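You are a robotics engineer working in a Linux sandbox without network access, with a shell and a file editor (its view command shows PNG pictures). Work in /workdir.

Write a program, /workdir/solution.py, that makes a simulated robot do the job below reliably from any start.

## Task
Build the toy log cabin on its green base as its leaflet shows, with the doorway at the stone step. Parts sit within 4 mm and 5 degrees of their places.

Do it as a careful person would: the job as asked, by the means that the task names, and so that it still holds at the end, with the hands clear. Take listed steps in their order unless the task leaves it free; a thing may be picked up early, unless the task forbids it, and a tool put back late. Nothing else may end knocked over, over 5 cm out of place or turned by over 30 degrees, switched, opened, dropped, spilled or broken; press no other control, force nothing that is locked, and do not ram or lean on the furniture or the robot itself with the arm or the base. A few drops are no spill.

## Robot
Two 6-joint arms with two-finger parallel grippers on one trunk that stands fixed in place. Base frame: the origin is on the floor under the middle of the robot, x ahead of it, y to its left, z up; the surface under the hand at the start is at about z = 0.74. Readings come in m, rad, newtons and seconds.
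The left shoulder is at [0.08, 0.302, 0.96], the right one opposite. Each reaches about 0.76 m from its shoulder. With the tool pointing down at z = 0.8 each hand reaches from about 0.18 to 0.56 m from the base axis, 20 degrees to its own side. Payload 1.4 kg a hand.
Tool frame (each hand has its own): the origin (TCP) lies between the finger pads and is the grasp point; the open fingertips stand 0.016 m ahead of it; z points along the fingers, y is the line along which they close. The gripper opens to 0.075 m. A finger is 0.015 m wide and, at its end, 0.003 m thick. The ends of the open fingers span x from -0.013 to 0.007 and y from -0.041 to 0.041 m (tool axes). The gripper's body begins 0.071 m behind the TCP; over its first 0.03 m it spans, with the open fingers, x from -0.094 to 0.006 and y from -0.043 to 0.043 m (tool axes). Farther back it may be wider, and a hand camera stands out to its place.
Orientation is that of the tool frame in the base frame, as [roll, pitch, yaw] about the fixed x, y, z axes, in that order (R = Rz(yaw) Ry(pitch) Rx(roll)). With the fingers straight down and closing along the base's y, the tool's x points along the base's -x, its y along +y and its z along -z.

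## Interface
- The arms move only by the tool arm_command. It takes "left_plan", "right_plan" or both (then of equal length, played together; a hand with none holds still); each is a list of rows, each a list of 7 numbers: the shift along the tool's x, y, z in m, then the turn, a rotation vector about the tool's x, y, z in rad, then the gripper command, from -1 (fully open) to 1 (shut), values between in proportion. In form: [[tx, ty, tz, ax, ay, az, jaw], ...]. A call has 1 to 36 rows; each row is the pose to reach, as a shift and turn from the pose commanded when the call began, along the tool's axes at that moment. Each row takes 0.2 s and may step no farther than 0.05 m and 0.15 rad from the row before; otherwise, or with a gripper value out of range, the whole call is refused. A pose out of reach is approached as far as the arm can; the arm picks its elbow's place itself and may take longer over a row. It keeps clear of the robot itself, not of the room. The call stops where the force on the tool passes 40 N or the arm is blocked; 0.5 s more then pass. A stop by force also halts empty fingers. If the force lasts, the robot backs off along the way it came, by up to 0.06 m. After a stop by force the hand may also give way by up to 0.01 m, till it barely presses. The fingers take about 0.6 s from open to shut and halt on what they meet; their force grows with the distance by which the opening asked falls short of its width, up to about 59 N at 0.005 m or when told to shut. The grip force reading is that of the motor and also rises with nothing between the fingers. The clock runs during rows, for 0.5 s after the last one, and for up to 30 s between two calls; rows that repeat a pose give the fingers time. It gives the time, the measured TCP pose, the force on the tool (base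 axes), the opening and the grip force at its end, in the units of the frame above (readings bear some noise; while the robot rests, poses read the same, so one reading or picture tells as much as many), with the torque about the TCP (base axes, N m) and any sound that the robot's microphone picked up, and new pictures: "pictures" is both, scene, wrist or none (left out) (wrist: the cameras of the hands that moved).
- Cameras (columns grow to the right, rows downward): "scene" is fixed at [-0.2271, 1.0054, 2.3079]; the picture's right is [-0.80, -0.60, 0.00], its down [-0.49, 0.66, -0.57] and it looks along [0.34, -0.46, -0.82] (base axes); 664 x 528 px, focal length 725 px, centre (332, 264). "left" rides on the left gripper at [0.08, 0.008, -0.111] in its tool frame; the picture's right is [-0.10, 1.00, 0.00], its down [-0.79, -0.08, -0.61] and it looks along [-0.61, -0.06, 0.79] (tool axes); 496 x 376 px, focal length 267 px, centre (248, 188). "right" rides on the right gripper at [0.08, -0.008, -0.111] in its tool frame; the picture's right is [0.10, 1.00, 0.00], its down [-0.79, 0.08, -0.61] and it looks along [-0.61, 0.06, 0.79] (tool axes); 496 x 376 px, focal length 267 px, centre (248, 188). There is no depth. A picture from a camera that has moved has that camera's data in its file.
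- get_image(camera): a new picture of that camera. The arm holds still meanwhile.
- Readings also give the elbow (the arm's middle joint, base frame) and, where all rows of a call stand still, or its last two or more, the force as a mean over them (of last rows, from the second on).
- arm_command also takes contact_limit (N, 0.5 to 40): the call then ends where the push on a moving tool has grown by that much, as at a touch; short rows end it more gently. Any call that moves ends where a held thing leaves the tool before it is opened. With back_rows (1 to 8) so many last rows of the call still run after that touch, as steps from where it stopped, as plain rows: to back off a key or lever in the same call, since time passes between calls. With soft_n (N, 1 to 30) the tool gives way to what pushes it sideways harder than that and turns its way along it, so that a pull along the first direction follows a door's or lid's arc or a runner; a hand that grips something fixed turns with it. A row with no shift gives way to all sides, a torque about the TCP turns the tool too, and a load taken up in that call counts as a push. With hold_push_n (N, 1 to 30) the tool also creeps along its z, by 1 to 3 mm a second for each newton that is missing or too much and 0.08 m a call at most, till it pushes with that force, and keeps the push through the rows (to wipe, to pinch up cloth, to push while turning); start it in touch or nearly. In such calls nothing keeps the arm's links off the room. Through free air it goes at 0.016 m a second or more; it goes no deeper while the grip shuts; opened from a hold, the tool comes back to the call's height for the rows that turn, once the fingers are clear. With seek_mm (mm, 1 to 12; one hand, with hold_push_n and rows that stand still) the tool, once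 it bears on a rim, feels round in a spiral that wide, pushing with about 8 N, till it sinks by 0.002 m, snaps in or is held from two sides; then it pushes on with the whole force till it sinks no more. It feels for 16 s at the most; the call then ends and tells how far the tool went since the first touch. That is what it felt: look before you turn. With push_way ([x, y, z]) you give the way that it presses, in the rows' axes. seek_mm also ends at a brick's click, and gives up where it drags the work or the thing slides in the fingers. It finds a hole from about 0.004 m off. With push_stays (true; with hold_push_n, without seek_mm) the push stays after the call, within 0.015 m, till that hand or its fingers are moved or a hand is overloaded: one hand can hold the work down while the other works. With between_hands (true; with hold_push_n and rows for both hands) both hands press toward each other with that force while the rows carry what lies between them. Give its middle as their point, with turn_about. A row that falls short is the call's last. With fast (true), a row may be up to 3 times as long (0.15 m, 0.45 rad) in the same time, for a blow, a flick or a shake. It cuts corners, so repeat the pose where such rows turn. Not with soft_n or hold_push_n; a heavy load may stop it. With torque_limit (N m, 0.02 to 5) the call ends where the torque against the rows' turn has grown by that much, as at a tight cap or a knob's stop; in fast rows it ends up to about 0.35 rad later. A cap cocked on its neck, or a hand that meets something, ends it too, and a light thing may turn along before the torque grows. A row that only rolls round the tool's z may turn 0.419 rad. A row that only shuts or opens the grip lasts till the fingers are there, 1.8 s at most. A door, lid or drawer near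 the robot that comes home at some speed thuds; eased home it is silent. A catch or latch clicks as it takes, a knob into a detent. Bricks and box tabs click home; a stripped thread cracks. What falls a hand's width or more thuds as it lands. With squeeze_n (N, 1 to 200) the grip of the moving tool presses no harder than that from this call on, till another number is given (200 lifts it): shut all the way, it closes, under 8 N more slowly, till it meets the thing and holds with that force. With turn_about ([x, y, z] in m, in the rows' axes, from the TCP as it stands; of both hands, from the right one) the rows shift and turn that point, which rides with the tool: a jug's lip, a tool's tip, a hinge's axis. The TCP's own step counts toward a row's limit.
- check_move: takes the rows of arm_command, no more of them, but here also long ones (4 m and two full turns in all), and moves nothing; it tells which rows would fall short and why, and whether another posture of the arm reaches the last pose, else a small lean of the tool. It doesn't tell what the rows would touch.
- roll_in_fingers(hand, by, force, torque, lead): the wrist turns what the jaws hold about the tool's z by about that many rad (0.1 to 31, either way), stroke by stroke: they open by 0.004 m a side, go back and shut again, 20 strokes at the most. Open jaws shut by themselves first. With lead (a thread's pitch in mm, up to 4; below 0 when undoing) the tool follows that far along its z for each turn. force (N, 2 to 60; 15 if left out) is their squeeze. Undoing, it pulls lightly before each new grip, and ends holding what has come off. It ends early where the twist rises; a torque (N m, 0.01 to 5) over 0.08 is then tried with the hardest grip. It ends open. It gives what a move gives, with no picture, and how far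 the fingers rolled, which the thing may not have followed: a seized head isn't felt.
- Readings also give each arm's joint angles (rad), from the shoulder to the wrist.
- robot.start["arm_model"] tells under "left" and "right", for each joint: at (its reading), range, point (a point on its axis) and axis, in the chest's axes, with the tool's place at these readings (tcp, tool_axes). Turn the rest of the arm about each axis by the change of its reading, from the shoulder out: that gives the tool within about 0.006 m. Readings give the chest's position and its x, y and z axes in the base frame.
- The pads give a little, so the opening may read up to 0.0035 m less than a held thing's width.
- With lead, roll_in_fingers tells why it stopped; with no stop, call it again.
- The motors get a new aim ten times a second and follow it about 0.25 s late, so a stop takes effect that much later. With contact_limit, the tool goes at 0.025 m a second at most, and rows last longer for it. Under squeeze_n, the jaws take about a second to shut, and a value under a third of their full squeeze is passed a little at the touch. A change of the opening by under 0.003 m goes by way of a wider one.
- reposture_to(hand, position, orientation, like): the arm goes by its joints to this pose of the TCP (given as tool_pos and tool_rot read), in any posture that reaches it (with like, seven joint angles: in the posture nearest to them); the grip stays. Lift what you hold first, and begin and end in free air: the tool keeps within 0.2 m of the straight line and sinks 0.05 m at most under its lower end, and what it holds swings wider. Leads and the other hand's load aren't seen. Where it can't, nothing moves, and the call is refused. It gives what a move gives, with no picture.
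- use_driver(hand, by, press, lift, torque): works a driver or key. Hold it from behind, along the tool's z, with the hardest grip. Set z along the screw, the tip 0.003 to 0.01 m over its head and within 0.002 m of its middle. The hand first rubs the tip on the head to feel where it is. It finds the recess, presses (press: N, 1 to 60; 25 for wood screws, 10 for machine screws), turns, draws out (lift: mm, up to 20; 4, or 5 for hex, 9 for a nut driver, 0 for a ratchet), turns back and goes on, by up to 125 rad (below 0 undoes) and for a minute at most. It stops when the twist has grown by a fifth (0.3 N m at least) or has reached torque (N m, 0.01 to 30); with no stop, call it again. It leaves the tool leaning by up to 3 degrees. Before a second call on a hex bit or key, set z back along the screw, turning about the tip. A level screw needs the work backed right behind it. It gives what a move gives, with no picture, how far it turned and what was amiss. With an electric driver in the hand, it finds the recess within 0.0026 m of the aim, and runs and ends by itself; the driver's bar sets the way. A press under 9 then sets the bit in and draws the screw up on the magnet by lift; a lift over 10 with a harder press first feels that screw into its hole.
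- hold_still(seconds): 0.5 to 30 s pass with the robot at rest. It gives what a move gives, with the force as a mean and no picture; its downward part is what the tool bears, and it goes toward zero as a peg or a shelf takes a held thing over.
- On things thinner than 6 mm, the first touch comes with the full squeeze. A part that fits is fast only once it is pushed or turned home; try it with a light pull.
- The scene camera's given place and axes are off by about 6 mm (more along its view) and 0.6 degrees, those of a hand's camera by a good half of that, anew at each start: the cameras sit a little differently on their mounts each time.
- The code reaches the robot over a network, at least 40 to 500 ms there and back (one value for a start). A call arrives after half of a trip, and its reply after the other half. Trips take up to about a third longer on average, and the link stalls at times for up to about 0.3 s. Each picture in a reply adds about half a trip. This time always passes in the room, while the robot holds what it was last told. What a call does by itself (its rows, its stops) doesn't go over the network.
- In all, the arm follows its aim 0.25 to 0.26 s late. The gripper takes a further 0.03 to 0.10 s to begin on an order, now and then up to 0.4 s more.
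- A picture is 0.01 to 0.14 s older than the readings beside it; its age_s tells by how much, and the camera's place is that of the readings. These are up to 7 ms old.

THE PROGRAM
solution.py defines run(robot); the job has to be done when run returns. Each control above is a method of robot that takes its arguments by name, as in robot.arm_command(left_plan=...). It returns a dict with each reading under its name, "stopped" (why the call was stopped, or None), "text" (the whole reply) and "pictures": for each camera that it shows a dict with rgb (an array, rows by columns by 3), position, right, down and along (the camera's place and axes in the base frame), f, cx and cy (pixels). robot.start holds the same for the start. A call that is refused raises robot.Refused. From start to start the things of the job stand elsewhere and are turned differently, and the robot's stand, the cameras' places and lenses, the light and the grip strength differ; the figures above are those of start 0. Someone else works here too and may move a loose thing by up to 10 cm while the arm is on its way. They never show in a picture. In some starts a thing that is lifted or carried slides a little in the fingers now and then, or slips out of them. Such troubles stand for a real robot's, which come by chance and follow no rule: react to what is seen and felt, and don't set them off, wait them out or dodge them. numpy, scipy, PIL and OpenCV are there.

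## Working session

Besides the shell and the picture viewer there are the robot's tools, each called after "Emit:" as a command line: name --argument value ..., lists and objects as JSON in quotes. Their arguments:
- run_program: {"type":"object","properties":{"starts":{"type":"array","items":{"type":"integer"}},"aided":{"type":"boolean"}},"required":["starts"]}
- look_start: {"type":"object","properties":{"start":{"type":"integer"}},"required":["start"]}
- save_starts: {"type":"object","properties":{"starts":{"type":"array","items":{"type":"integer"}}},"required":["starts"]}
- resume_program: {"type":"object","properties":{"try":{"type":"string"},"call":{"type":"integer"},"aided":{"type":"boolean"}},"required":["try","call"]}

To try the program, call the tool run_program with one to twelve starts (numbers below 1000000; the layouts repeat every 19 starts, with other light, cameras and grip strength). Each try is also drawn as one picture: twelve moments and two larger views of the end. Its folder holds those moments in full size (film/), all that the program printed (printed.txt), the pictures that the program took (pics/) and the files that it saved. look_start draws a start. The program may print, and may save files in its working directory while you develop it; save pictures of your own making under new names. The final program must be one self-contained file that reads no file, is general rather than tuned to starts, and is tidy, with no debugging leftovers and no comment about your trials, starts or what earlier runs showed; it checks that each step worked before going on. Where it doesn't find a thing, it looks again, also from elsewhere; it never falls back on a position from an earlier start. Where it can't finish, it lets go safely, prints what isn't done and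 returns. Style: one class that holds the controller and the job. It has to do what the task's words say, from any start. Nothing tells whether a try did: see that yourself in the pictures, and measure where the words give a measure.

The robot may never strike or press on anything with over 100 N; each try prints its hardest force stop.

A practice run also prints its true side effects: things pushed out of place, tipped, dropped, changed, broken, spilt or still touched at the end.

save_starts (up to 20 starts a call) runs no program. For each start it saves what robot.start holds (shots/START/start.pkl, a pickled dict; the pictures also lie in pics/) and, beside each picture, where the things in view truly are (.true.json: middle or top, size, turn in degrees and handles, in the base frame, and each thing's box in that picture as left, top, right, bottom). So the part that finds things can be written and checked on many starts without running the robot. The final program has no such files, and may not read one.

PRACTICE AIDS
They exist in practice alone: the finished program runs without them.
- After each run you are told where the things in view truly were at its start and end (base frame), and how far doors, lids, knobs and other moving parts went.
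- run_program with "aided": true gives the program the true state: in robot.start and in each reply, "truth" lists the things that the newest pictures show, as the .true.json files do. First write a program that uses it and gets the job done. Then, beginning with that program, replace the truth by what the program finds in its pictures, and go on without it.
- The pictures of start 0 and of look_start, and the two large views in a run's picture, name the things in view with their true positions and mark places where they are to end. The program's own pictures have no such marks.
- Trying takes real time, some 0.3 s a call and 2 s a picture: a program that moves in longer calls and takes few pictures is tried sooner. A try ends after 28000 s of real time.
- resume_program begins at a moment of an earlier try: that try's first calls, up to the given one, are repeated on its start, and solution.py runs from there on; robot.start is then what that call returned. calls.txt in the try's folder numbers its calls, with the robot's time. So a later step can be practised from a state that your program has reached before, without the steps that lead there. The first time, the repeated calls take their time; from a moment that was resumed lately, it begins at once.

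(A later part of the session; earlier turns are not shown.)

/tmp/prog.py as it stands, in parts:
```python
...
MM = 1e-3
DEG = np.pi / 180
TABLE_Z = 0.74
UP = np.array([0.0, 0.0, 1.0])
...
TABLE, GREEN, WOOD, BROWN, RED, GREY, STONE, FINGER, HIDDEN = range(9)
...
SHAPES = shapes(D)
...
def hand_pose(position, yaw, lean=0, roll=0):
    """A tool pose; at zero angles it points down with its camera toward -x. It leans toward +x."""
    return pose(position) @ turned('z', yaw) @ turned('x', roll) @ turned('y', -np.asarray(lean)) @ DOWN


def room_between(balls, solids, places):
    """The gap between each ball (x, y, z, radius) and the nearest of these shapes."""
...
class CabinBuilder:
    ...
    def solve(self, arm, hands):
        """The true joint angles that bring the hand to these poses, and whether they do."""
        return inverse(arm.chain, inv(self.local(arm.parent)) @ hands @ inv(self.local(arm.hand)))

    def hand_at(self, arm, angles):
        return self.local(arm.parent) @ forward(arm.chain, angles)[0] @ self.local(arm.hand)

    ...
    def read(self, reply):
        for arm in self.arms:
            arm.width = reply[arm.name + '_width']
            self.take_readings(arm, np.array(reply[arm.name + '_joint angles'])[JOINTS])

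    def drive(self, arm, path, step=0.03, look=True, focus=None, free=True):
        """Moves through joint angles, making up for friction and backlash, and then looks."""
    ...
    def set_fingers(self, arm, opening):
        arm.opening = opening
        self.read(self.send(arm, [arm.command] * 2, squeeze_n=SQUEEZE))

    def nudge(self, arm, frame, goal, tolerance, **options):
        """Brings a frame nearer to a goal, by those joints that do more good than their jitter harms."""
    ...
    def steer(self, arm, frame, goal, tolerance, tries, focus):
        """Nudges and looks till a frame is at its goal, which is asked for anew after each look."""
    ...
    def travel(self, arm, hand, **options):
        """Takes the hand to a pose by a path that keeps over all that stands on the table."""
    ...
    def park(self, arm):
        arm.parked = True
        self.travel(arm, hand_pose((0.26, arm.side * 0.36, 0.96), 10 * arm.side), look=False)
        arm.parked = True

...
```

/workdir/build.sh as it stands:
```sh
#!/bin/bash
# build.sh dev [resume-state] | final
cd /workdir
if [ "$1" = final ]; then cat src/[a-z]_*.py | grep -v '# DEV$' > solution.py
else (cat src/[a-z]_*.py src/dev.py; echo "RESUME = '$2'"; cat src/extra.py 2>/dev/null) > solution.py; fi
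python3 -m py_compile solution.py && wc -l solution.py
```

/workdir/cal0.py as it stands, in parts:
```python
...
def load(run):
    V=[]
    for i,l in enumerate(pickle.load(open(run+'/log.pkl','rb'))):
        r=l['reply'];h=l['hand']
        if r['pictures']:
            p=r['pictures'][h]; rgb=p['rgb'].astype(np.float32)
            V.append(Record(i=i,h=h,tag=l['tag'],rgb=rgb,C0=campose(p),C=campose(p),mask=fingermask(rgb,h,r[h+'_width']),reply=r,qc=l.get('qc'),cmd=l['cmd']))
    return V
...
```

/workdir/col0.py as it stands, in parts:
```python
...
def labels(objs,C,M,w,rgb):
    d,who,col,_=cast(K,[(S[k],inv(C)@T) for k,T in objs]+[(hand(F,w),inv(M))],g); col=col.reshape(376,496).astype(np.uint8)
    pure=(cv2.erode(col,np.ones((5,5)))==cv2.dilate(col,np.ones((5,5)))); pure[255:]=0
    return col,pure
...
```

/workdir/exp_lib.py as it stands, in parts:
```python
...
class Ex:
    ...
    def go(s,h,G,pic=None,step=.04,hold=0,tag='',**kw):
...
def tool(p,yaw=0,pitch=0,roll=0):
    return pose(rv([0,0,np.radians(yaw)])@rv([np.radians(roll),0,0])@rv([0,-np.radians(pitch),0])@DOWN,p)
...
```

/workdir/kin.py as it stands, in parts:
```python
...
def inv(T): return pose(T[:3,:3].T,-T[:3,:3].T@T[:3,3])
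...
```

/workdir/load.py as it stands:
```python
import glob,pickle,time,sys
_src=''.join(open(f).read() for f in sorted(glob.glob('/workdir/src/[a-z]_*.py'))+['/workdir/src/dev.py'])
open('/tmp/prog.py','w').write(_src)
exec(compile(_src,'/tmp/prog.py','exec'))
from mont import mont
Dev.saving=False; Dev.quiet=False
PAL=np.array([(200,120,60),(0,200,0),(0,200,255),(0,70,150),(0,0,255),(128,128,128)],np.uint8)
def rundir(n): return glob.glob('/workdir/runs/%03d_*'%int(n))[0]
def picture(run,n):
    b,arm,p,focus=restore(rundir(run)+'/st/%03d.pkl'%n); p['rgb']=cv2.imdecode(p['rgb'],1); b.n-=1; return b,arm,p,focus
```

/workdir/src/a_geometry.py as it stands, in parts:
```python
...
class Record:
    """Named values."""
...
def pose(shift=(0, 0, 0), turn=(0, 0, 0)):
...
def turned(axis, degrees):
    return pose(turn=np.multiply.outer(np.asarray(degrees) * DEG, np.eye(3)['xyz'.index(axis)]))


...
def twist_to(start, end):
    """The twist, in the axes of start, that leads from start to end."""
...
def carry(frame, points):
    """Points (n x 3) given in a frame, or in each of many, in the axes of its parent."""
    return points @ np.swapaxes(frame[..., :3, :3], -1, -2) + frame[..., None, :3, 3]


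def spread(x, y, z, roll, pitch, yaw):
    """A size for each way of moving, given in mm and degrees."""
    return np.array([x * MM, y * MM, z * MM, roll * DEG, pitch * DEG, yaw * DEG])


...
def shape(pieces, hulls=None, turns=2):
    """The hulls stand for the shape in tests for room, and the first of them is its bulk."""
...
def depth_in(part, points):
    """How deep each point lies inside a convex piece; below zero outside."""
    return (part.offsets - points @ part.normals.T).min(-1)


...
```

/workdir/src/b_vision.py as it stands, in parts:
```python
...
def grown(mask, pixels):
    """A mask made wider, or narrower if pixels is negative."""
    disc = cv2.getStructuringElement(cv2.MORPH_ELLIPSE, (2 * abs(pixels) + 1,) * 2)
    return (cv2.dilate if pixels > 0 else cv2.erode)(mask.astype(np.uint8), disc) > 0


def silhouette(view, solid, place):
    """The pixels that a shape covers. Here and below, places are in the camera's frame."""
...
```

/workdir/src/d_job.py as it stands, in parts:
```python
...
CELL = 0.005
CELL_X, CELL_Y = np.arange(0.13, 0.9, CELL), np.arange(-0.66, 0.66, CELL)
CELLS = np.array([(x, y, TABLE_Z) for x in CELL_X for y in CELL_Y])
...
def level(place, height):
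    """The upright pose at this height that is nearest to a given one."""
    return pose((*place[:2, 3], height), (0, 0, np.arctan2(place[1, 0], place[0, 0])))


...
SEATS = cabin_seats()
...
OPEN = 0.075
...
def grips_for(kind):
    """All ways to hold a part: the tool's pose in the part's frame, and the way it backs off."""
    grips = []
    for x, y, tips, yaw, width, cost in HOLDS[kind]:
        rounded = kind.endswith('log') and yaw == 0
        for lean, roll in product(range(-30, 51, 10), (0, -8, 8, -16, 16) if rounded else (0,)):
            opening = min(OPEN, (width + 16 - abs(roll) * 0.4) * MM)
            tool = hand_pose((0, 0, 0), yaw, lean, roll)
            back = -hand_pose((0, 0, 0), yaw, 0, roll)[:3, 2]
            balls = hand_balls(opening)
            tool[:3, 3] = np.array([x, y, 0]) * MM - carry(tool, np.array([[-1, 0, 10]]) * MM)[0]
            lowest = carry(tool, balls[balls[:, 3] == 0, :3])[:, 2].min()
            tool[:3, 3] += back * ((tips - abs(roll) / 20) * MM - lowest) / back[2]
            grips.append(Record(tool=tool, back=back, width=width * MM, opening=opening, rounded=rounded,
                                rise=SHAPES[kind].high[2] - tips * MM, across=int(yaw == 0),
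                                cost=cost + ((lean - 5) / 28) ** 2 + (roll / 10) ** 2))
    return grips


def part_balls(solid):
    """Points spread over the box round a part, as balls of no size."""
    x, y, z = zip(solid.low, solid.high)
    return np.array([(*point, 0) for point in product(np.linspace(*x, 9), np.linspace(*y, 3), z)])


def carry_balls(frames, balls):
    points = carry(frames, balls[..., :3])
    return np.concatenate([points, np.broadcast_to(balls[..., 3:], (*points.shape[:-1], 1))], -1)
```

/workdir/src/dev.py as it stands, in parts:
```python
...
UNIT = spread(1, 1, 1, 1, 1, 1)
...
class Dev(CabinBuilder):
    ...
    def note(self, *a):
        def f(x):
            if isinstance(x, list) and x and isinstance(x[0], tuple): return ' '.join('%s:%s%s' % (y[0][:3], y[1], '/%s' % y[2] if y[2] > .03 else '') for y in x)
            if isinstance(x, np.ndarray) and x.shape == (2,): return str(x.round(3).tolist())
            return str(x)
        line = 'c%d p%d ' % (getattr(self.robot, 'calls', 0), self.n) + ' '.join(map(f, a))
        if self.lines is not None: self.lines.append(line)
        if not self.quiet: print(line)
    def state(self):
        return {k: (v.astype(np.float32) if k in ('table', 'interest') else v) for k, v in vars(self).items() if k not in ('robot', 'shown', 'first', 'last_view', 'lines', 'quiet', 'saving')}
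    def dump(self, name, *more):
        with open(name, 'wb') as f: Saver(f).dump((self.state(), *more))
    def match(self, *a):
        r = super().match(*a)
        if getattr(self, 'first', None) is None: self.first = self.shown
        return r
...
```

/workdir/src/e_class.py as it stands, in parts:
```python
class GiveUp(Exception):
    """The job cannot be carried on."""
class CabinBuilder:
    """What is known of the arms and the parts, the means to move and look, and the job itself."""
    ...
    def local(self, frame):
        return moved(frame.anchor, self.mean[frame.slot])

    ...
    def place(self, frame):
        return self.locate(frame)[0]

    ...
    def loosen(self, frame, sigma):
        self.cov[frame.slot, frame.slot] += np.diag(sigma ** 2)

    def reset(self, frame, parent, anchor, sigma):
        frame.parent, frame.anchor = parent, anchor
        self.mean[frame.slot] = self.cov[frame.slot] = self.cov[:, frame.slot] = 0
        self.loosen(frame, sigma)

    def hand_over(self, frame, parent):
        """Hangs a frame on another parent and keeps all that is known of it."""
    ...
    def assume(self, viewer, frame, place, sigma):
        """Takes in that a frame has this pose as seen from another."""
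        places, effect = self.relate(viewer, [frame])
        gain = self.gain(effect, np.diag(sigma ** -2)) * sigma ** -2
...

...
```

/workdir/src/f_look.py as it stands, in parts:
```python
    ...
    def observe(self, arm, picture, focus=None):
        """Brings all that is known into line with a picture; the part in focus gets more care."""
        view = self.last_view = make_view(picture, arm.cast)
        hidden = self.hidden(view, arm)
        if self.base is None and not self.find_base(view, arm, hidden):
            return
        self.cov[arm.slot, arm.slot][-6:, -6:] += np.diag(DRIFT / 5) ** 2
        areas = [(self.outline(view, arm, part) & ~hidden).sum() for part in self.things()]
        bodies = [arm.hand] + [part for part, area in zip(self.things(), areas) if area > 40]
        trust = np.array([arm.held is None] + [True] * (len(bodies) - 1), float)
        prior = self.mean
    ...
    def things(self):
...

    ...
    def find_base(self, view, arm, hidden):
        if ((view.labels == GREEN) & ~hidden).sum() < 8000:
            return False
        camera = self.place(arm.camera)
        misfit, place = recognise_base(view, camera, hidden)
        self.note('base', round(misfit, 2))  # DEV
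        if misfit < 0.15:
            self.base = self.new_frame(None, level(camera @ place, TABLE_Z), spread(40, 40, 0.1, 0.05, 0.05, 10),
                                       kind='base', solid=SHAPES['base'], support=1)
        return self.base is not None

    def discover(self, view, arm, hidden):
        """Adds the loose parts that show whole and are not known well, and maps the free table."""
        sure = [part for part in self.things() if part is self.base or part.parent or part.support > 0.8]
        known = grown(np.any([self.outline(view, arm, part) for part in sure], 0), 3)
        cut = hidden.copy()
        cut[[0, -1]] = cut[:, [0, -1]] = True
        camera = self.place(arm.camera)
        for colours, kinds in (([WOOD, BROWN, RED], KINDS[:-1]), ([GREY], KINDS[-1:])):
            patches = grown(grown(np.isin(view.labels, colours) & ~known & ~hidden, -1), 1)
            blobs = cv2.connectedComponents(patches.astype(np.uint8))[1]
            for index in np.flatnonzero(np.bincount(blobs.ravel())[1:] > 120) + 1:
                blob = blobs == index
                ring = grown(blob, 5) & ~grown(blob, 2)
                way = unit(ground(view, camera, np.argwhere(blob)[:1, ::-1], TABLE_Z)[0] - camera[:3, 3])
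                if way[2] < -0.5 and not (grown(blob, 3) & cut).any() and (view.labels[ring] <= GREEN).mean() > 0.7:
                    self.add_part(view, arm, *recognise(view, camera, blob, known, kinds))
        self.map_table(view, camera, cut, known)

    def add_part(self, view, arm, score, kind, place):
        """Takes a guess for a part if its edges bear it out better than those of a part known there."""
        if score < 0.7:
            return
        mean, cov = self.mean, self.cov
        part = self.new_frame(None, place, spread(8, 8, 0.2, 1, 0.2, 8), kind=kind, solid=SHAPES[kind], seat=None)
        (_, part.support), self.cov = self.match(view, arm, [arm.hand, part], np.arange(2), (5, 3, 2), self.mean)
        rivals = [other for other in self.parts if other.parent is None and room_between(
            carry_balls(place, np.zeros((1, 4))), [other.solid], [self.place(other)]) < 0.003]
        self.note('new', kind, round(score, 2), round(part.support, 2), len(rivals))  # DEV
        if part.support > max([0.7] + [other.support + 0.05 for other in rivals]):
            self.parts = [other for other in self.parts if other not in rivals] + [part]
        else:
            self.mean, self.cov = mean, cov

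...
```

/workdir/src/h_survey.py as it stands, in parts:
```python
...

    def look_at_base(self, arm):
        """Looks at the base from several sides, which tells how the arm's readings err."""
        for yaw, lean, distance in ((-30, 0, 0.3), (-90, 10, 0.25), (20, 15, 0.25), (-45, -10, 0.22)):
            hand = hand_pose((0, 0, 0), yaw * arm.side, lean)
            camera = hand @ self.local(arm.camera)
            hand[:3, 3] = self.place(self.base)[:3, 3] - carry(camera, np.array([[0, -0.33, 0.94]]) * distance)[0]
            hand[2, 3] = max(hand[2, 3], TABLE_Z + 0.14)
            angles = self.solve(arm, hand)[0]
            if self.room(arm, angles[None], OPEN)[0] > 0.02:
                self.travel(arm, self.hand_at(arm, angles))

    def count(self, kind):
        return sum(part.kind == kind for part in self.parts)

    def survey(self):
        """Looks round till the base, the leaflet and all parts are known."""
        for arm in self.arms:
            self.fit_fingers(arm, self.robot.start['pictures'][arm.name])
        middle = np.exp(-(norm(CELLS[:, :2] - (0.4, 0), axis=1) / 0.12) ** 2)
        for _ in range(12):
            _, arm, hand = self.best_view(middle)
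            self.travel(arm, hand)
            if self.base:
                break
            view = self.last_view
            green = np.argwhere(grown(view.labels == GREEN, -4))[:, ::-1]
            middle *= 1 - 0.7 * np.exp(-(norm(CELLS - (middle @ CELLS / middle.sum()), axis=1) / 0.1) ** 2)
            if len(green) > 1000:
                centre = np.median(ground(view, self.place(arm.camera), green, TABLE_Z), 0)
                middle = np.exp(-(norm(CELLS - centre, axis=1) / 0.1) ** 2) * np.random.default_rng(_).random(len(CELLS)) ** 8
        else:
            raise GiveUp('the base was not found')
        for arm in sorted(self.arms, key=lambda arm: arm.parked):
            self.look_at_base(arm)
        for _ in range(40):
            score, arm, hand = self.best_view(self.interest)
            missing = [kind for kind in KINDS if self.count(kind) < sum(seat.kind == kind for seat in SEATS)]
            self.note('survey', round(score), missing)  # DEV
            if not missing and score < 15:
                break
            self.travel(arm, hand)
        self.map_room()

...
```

```bash
cd /workdir; python3 - <<'E'
s=open('src/f_look.py').read()
s=s.replace("view = self.last_view = make_view","view = make_view")
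s=s.replace("(view.labels[ring] <= GREEN).mean() > 0.7:","ground_shows[ring].mean() > 0.7:")
s=s.replace("        camera = self.place(arm.camera)\n        for colours, kinds","        camera, ground_shows = self.place(arm.camera), known | (view.labels == TABLE)\n        for colours, kinds")
s=s.replace('''        if misfit < 0.15:
''','''        step = silhouette(view, shape(SHAPES['base'].pieces[1:2]), place)
        if misfit < 0.15 and (step & ~hidden & (view.labels > GREEN)).sum() > max(200, 0.6 * step.sum()):
''')
open('src/f_look.py','w').write(s)
s=open('src/h_survey.py').read()
a=s.index("    def look_at_base"); b=s.index("    def count")
s=s[:a]+'''    def look_at(self, arm, point, yaw, lean, distance):
        """Looks at a point from a given side, if there is room for that."""
        hand = hand_pose((0, 0, 0), yaw * arm.side, lean)
        hand[:3, 3] = point - carry(hand @ self.local(arm.camera), np.array([[0, -0.3, 0.95]]) * distance)[0]
        hand[2, 3] = max(hand[2, 3], point[2] + 0.1)
        angles = self.solve(arm, hand)[0]
        if self.room(arm, angles[None], OPEN)[0] > 0.015:
            self.travel(arm, self.hand_at(arm, angles))

'''+s[b:]
a=s.index("        middle = np.exp(-(norm(CELLS[:, :2]"); b=s.index("        for _ in range(40):")
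s=s[:a]+'''        spots = [(0.41, 0.02), (0.5, -0.05), (0.32, 0.05), (0.42, -0.12), (0.45, 0.15)]
        for arm, yaw, spot in product(self.arms, (-10, -70), spots):
            if self.base is None:
                self.look_at(arm, np.array([*spot, TABLE_Z]), yaw, 10, 0.35)
        if self.base is None:
            raise GiveUp('the base was not found')
        for arm in sorted(self.arms, key=lambda arm: arm.parked):
            for side in ((-30, 0, 0.3), (-90, 10, 0.27), (20, 15, 0.27)):
                self.look_at(arm, self.place(self.base)[:3, 3] + 0.02 * UP, *side)
'''+s[b:]
open('src/h_survey.py','w').write(s)
E
cat > src/i_plan.py <<'E'

    # Planning.

    def rate(self, arm, part, places, among=True):
        """The cost of each grip on a part at each of these places, in each of its turns."""
        grips = grips_for(part.kind)
        tools, openings = np.array([grip.tool for grip in grips]), np.array([grip.opening for grip in grips])
        backs = pose([grip.back * (grip.rise + 0.01) for grip in grips])
        places = (places[:, None] @ part.solid.symmetries)[:, :, None]
        costs = np.zeros((*places.shape[:2], len(grips))) + np.where(among, 0, np.inf)
        for hands in (places @ tools, places @ backs @ tools):
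            for opening in np.unique(openings):
                chosen = np.isfinite(costs) & (openings == opening)
                angles, reached = self.solve(arm, hands[chosen])
                room = np.zeros(len(angles))
                room[reached] = self.room(arm, angles[reached], opening, part)
                strain = (np.maximum(0.9 - angles[:, 2], 0) / 0.4) ** 2 + (np.maximum(0.006 - room, 0) / 0.003) ** 2
                costs[chosen] += np.where(room > MM, strain, np.inf)
        return costs

    def best_move(self, arm, part, here, there, place):
        """The cheapest way to take a part to a place, given the costs of the grips at both ends."""
        grips = grips_for(part.kind)
        costs = here[:, None] + there + [grip.cost for grip in grips]
        first, second, index = np.unravel_index(costs.argmin(), costs.shape)
        turn, grip = part.solid.symmetries[first], Record(**vars(grips[index]))
        grip.tool, grip.back = turn @ grip.tool, turn[:3, :3] @ grip.back
        return Record(cost=costs.min(), arm=arm, part=part, grip=grip, place=place, key=(first, index),
                      turn=part.solid.symmetries[second] @ inv(turn))

    def free_spots(self, part):
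        """Places on the table, in reach of an arm, where a part has room all round."""
        x, y, yaw = np.array(list(product(np.arange(0.27, 0.6, 0.04), np.arange(-0.4, 0.45, 0.04), range(0, 180, 30)))).T
        spots = pose(np.c_[x, y, 0 * x + TABLE_Z - part.solid.low[2]]) @ turned('z', yaw)
        balls = carry_balls(spots, part_balls(part.solid))
        others = [other for other in self.things() if other is not part]
        room = room_between(balls, [other.solid for other in others], map(self.place, others))
        room = np.minimum(room, room_between(balls, *zip(*self.fixtures))).min(1)
        cells = ((balls[..., :2] - CELLS[0, :2]) / CELL).round().astype(int)
        free = grown(self.table.reshape(len(CELL_X), -1) >= 0, -4)[cells[..., 0], cells[..., 1]].all(1)
        chosen = np.flatnonzero(free & (room > 0.012) & (np.hypot(x - 0.06, abs(y) - 0.3) < 0.52))
        return spots[np.random.default_rng(0).permutation(chosen)[:120]]

    def plan(self, seat, parts):
        """The best move toward filling a seat: straight there, or first to a spot for a new grip."""
        goal = (self.place(self.base) @ seat.place)[None]
        there = {arm: self.rate(arm, parts[0], goal)[0] for arm in self.arms}
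        here = {(arm, part): self.rate(arm, part, self.place(part)[None])[0] + part.failures[arm.name]
                for arm, part in product(self.arms, parts)}
        moves = [self.best_move(arm, part, costs, there[arm], None) for (arm, part), costs in here.items()]
        if min(move.cost for move in moves) > 7:
            costs = np.array([grip.cost for grip in grips_for(seat.kind)])

            def cheapest(rates):
                rates = rates.min(0) + costs
                return np.isfinite(rates) & (rates <= np.sort(rates)[7])

            part = min(parts, key=lambda part: min((here[arm, part] + costs).min() for arm in self.arms))
            spots = self.free_spots(part)
            onward = [(self.rate(arm, part, spots, cheapest(there[arm])) + there[arm].min(0) + costs).min((1, 2))
                      for arm in self.arms]
            for arm in self.arms:
                rates = self.rate(arm, part, spots, cheapest(here[arm, part]))
                for spot, rate, rest in zip(spots, rates, np.min(onward, 0)):
                    moves.append(self.best_move(arm, part, here[arm, part], rate, spot))
                    moves[-1].cost += 3 + min(rest, 30 + 50 * norm((spot - goal[0])[:2, 3]))
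        move = min(moves, key=lambda move: move.cost)
        self.note('plan', seat.kind, move.arm.name, round(move.cost, 1), self.place(move.part)[:2, 3], move.grip.label, 'direct' if move.place is None else move.place[:2, 3])  # DEV
        return move if np.isfinite(move.cost) else None

    def seat_place(self, seat):
        """A seat's pose on the base, shifted with the parts that it rests on."""
        points, shifts = carry(seat.place, seat.bearings), np.zeros(seat.bearings.shape)
        for below in self.parts:
            if below.seat and SEATS.index(below.seat) < SEATS.index(seat):
                inside = np.max([depth_in(hull, carry(inv(below.due), points)) for hull in below.solid.hulls], 0) > -MM
                shifts[inside] = (carry(self.local(below) @ inv(below.due), points) - points)[inside]
        shifts -= np.clip(shifts, -seat.slack, seat.slack)
        span = points[-1] - points[0]
        yaw = np.cross(span, shifts[-1] - shifts[0])[2] / (span @ span + 1e-9)
        return pose(points.mean(0) + shifts.mean(0), yaw * UP) @ pose(-points.mean(0)) @ seat.place
E
cat > src/j_work.py <<'E'

    # Handling the parts.

    def pick(self, arm, part, grip):
        """Grips a part and lifts it. Gives up if the part is not as it was seen before."""
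        def above(height):
            return lambda: self.place(part) @ pose(grip.back * height) @ grip.tool

        def in_place():
            return (part in self.parts and part.support > 0.5
                    and self.room(arm, self.solve(arm, above(0)())[0][None], grip.opening, part)[0] > -MM)

        arm.opening, part.support = grip.opening, 0
        self.travel(arm, above(grip.rise + 0.016)(), focus=part)
        clearance = (grip.opening - grip.width) / MM / 2
        if not (in_place() and self.steer(arm, arm.hand, above(grip.rise + 0.012),
                                          spread(7, clearance / 2.5, 7, 3, 3, 3), 3, part) and in_place()):
            return False
        if not self.steer(arm, arm.hand, above(0), spread(2, 1.5, 1.5, 2, 2.5, 2), 5, part):
            if not self.steer(arm, arm.hand, above(0), spread(4, 3, 2.5, 4, 4, 4), 0, part):
                return False
        self.hand_over(part, arm.hand)
        arm.held, part.seat, part.grip = part, None, grip
        self.set_fingers(arm, 0)
        self.note('gripped', round(arm.width / MM, 1), 'of', grip.width / MM)  # DEV
        if not -0.005 < arm.width - grip.width < 0.003:
            self.let_go(arm, None)
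            return False
        across = abs(grip.tool[:2, 1]).argmax()
        squared = np.array([across == 0, across == 1, False, across == 1 and not grip.rounded, across == 0, True])
        self.loosen(part, np.where(squared, spread(5, 5, 5, 5, 5, 5), spread(0.6, 0.6, 0.4, 1, 0.7, 1)))
        self.assume(arm.hand, part, inv(grip.tool), np.where(squared, spread(0.3, 0.3, 0.3, 0.5, 0.5, 0.5), 9))
        self.back_off(arm, self.place(part)[:3, 2], 0.035, part)
        return arm.held is part

    def back_off(self, arm, way, distance, focus=None):
        hands = pose(np.outer((0.3, 1), way * distance)) @ self.place(arm.hand)
        self.drive(arm, self.solve(arm, hands)[0], 0.015, focus=focus)

    def let_go(self, arm, parent):
        part, arm.held = arm.held, None
        self.hand_over(part, parent)
        self.set_fingers(arm, min(part.grip.opening, part.grip.width + 0.012))

    def lower(self, arm, part, goal, entry, bearings):
        """Lines a held part up over its goal and lowers it. Tells whether it went all the way."""
        def above(height):
            return lambda: goal() @ pose(height * UP)

        tolerance = FINE[part.kind]
        self.steer(arm, part, above(entry + 0.007), tolerance * [4, 4, 3, 2, 2, 3], 2, part)
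        self.steer(arm, part, above(entry + 0.0025), tolerance * [1, 1, 1.5, 1, 1, 1], 7, part)
        for height in np.linspace(entry + 0.0025, 0, int(entry / 0.006) + 2)[1:]:
            for _ in range(2):
                self.loosen(self.base, spread(0.3, 0.3, 0, 0, 0, 0.1))
                self.loosen(part, spread(0.2, 0.2, 0.2, 0.3, 0.3, 0.2))
                self.nudge(arm, part, above(height)(), tolerance, focus=part, free=False)
                left = (carry(inv(goal()) @ self.place(part), bearings) - bearings)[:, 2]
                self.note('lower', round(height / MM, 1), twist_to(goal(), self.place(part)) / UNIT, left / MM)  # DEV
                if left.max() < height + 0.0018:
                    break
            else:
                return False
        return True

    def put(self, arm, part, move, seat):
        """Sets a held part into its seat, or down on a spot of the table, and lets go."""
        def goal():
            return (self.place(self.base) @ self.seat_place(seat) if seat else move.place) @ move.turn

        entry, bearings = (seat.entry, seat.bearings) if seat else (0, np.zeros((1, 3)))
        self.loosen(part, spread(0.3, 0.3, 0.3, 0.4, 0.4, 0.3))
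        self.travel(arm, goal() @ pose((entry + 0.02) * UP) @ inv(self.local(part)), focus=part)
        for _ in range(3):
            if self.lower(arm, part, goal, entry, bearings):
                break
        way = goal()[:3, :3] @ part.grip.back
        if seat:
            self.let_go(arm, self.base)
            part.seat, part.due = seat, seat.place @ move.turn
            self.reset(part, self.base, self.seat_place(seat) @ move.turn, spread(1.2, 1.2, 2, 2, 1.5, 1.5))
        else:
            self.let_go(arm, None)
            self.reset(part, None, level(self.place(part), move.place[2, 3]), spread(2, 2, 0.2, 1, 0.2, 2))
        self.back_off(arm, way, part.grip.rise + 0.012, part)

    def is_seated(self, part):
        """Whether a part lies in its seat. If so, the filter is told that it lies flat there."""
        seat = part.seat
        rest = self.seat_place(seat) @ inv(seat.place) @ part.due
        heights = (carry(inv(rest) @ self.local(part), seat.bearings) - seat.bearings)[:, 2]
        miss = twist_to(part.due, self.local(part))
        self.note('seated', part.kind, miss / UNIT, heights / MM, round(part.support, 2))  # DEV
        if heights.max() > 0.0027 or norm(miss[:3]) > 0.0037 or norm(miss[3:]) > 4.5 * DEG:
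            return False
        self.assume(self.base, part, rest, spread(5, 5, 0.3, 0.7, 0.3 if len(heights) > 1 else 1, 5))
        return True

    def fill(self, seat):
        """Puts a part into a seat."""
        for _ in range(8):
            self.checkpoint(seat)  # DEV
            parts = [part for part in self.parts if part.kind == seat.kind and part.parent is None]
            parts = [part for part in self.parts if part.seat is seat] or parts
            if not parts:
                raise GiveUp(f'no {seat.kind} was found')
            move = self.plan(seat, parts)
            if move is None:
                raise GiveUp(f'no {seat.kind} is in reach')
            arm, part = move.arm, move.part
            if not self.pick(arm, part, move.grip):
                part.failures[arm.name][move.key] += 2
                continue
            part.failures = no_failures(part.kind)
            self.put(arm, part, move, seat if move.place is None else None)
            if part.seat and self.is_seated(part):
                return
        raise GiveUp(f'a {seat.kind} could not be seated')
E
cat >> src/d_job.py <<'E'


def no_failures(kind):
    """For each arm, the extra cost of each grip on a part; it grows where a grip has failed."""
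    return {name: np.zeros((len(SHAPES[kind].symmetries), len(grips_for(kind)))) for name in ('left', 'right')}


# How well a held part is lined up before it is lowered.
FINE = {'long log': spread(0.7, 0.6, 1, 2, 0.8, 0.5), 'medium log': spread(0.7, 0.6, 1, 2, 1, 0.7),
        'short log': spread(0.7, 0.7, 1, 2, 2, 1.5), 'gable': spread(0.7, 0.5, 1, 1.5, 1, 0.5),
        'ridge beam': spread(0.6, 0.35, 1, 1.5, 0.8, 0.3), 'roof panel': spread(1, 0.8, 1, 1.5, 1, 0.6),
        'chimney': spread(0.4, 0.4, 1, 1.5, 1.5, 1.5)}
E
sed -i 's/, across=int(yaw == 0),/,\n                                label=(x, y, yaw, lean, roll),  # DEV/' src/d_job.py
sed -i 's/kind=kind, solid=SHAPES\[kind\], seat=None)/kind=kind, solid=SHAPES[kind],\n                              seat=None, failures=no_failures(kind))/' src/f_look.py
cat > src/z_run.py <<'E'

    def run(self):
        try:
            if self.base is None:  # DEV
                pass  # DEV
            else:  # DEV
                self.survey = lambda: None  # DEV
            self.survey()
            for seat in SEATS[:self.limit]:
                if not any(part.seat is seat and self.is_seated(part) for part in self.parts):
                    self.fill(seat)
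        except GiveUp as reason:
            print('Not finished:', reason)
        for arm in self.arms:
            self.park(arm)


def run(robot):
    CabinBuilder(robot).run()
E
python3 - <<'E'
s=open('/workdir/src/dev.py').read()
s=s.replace("    def match(self, *a):","""    limit = 18
    def checkpoint(self, seat):
        if self.saving: self.dump('st/seat%02d_c%d.pkl' % (SEATS.index(seat), self.robot.calls))
    def match(self, *a):""")
s=s.replace("'quiet', 'saving')","'quiet', 'saving', 'survey')")
open('/workdir/src/dev.py','w').write(s)
E
echo "Dev.limit = 5" > src/extra.py; ./build.sh dev
```

```text
1530 solution.py
```

Emit:
run_program --starts '[5]'

```text
start 5: the program ran to its end; ended at 883 s after 260 calls; force stops 0; side effects: none; picture: runs/008_start5/film.png
truly, at the start (base frame, m): cabin base middle [0.399, 0.023, 0.756], turned -84.0 degrees; short log middle [0.3, 0.503, 0.75], turned -159.0 degrees; short log middle [0.422, 0.373, 0.75], turned -147.0 degrees; long log middle [0.29, 0.27, 0.75], turned -81.0 degrees; medium log middle [0.321, -0.14, 0.75], turned 8.0 degrees; medium log middle [0.332, -0.214, 0.75], turned 0.0 degrees; short log middle [0.341, 0.442, 0.75], turned -34.0 degrees; short log middle [0.526, 0.42, 0.75], turned -63.0 degrees; long log middle [0.345, 0.273, 0.75], turned -93.0 degrees; medium log middle [0.334, -0.264, 0.75], turned 4.0 degrees; medium log middle [0.322, -0.316, 0.75], turned -3.0 degrees; long log middle [0.504, 0.276, 0.75], turned -92.0 degrees; long log middle [0.421, 0.241, 0.75], turned -80.0 degrees; gable middle [0.388, -0.359, 0.765], turned 89.0 degrees; roof panel middle [0.465, -0.224, 0.749], turned -84.0 degrees; gable middle [0.308, -0.479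, 0.765], turned -33.0 degrees
truly, at the end (base frame, m): cabin base middle [0.399, 0.023, 0.756], turned -84.0 degrees; short log middle [0.365, 0.074, 0.772], turned -84.0 degrees; short log middle [0.422, 0.373, 0.75], turned -147.0 degrees; long log middle [0.29, 0.27, 0.75], turned -81.0 degrees; medium log middle [0.405, 0.078, 0.782], turned 6.0 degrees; medium log middle [0.332, -0.214, 0.75], turned 0.0 degrees; short log middle [0.374, -0.034, 0.772], turned -84.0 degrees; short log middle [0.526, 0.42, 0.75], turned -63.0 degrees; long log middle [0.449, 0.028, 0.772], turned 95.0 degrees; medium log middle [0.334, -0.264, 0.75], turned 4.0 degrees; medium log middle [0.415, -0.03, 0.782], turned 6.0 degrees; long log middle [0.504, 0.276, 0.75], turned -92.0 degrees; long log middle [0.421, 0.241, 0.75], turned -80.0 degrees; gable middle [0.388, -0.359, 0.765], turned 89.0 degrees; roof panel middle [0.465, -0.224, 0.749], turned -84.0 degrees; gable middle [0.308, -0.479, 0.765], turned -33.0 degrees
pictures 230 calls 260 clock 883.0 real 1524 parts 17
```

```bash
cd /workdir && ls && wc -l src/*.py && ls runs runs/008_start5 | head -50
```

```text
__pycache__
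b9.pkl
build.sh
c9.pkl
cal0.py
cal1.py
cal2.py
cal3.py
col0.py
col1.py
col2.py
cols.npy
e1.py
e2.py
e3.py
e4.py
err0.py
err1.py
exp_lib.py
f.pkl
kin.py
load.py
m1.py
mont.py
pics
runs
scams.pkl
shots
solution.py
src
start0
t0.py
t1.py
t2.py
t3.py
top0.py
v
vis0.py
  227 src/a_geometry.py
  280 src/b_vision.py
   87 src/c_arms.py
  125 src/d_job.py
   93 src/dev.py
  145 src/e_class.py
    1 src/extra.py
  138 src/f_look.py
  150 src/g_move.py
   65 src/h_survey.py
   81 src/i_plan.py
  118 src/j_work.py
   19 src/z_run.py
 1529 total
runs:
002_start6
003_start10
004_start10
005_start9
006_start9
007_start13
008_start5

runs/008_start5:
calls.pkl
calls.txt
end.pkl
film
film.png
log.txt
pics
printed.txt
solution.py
st
```

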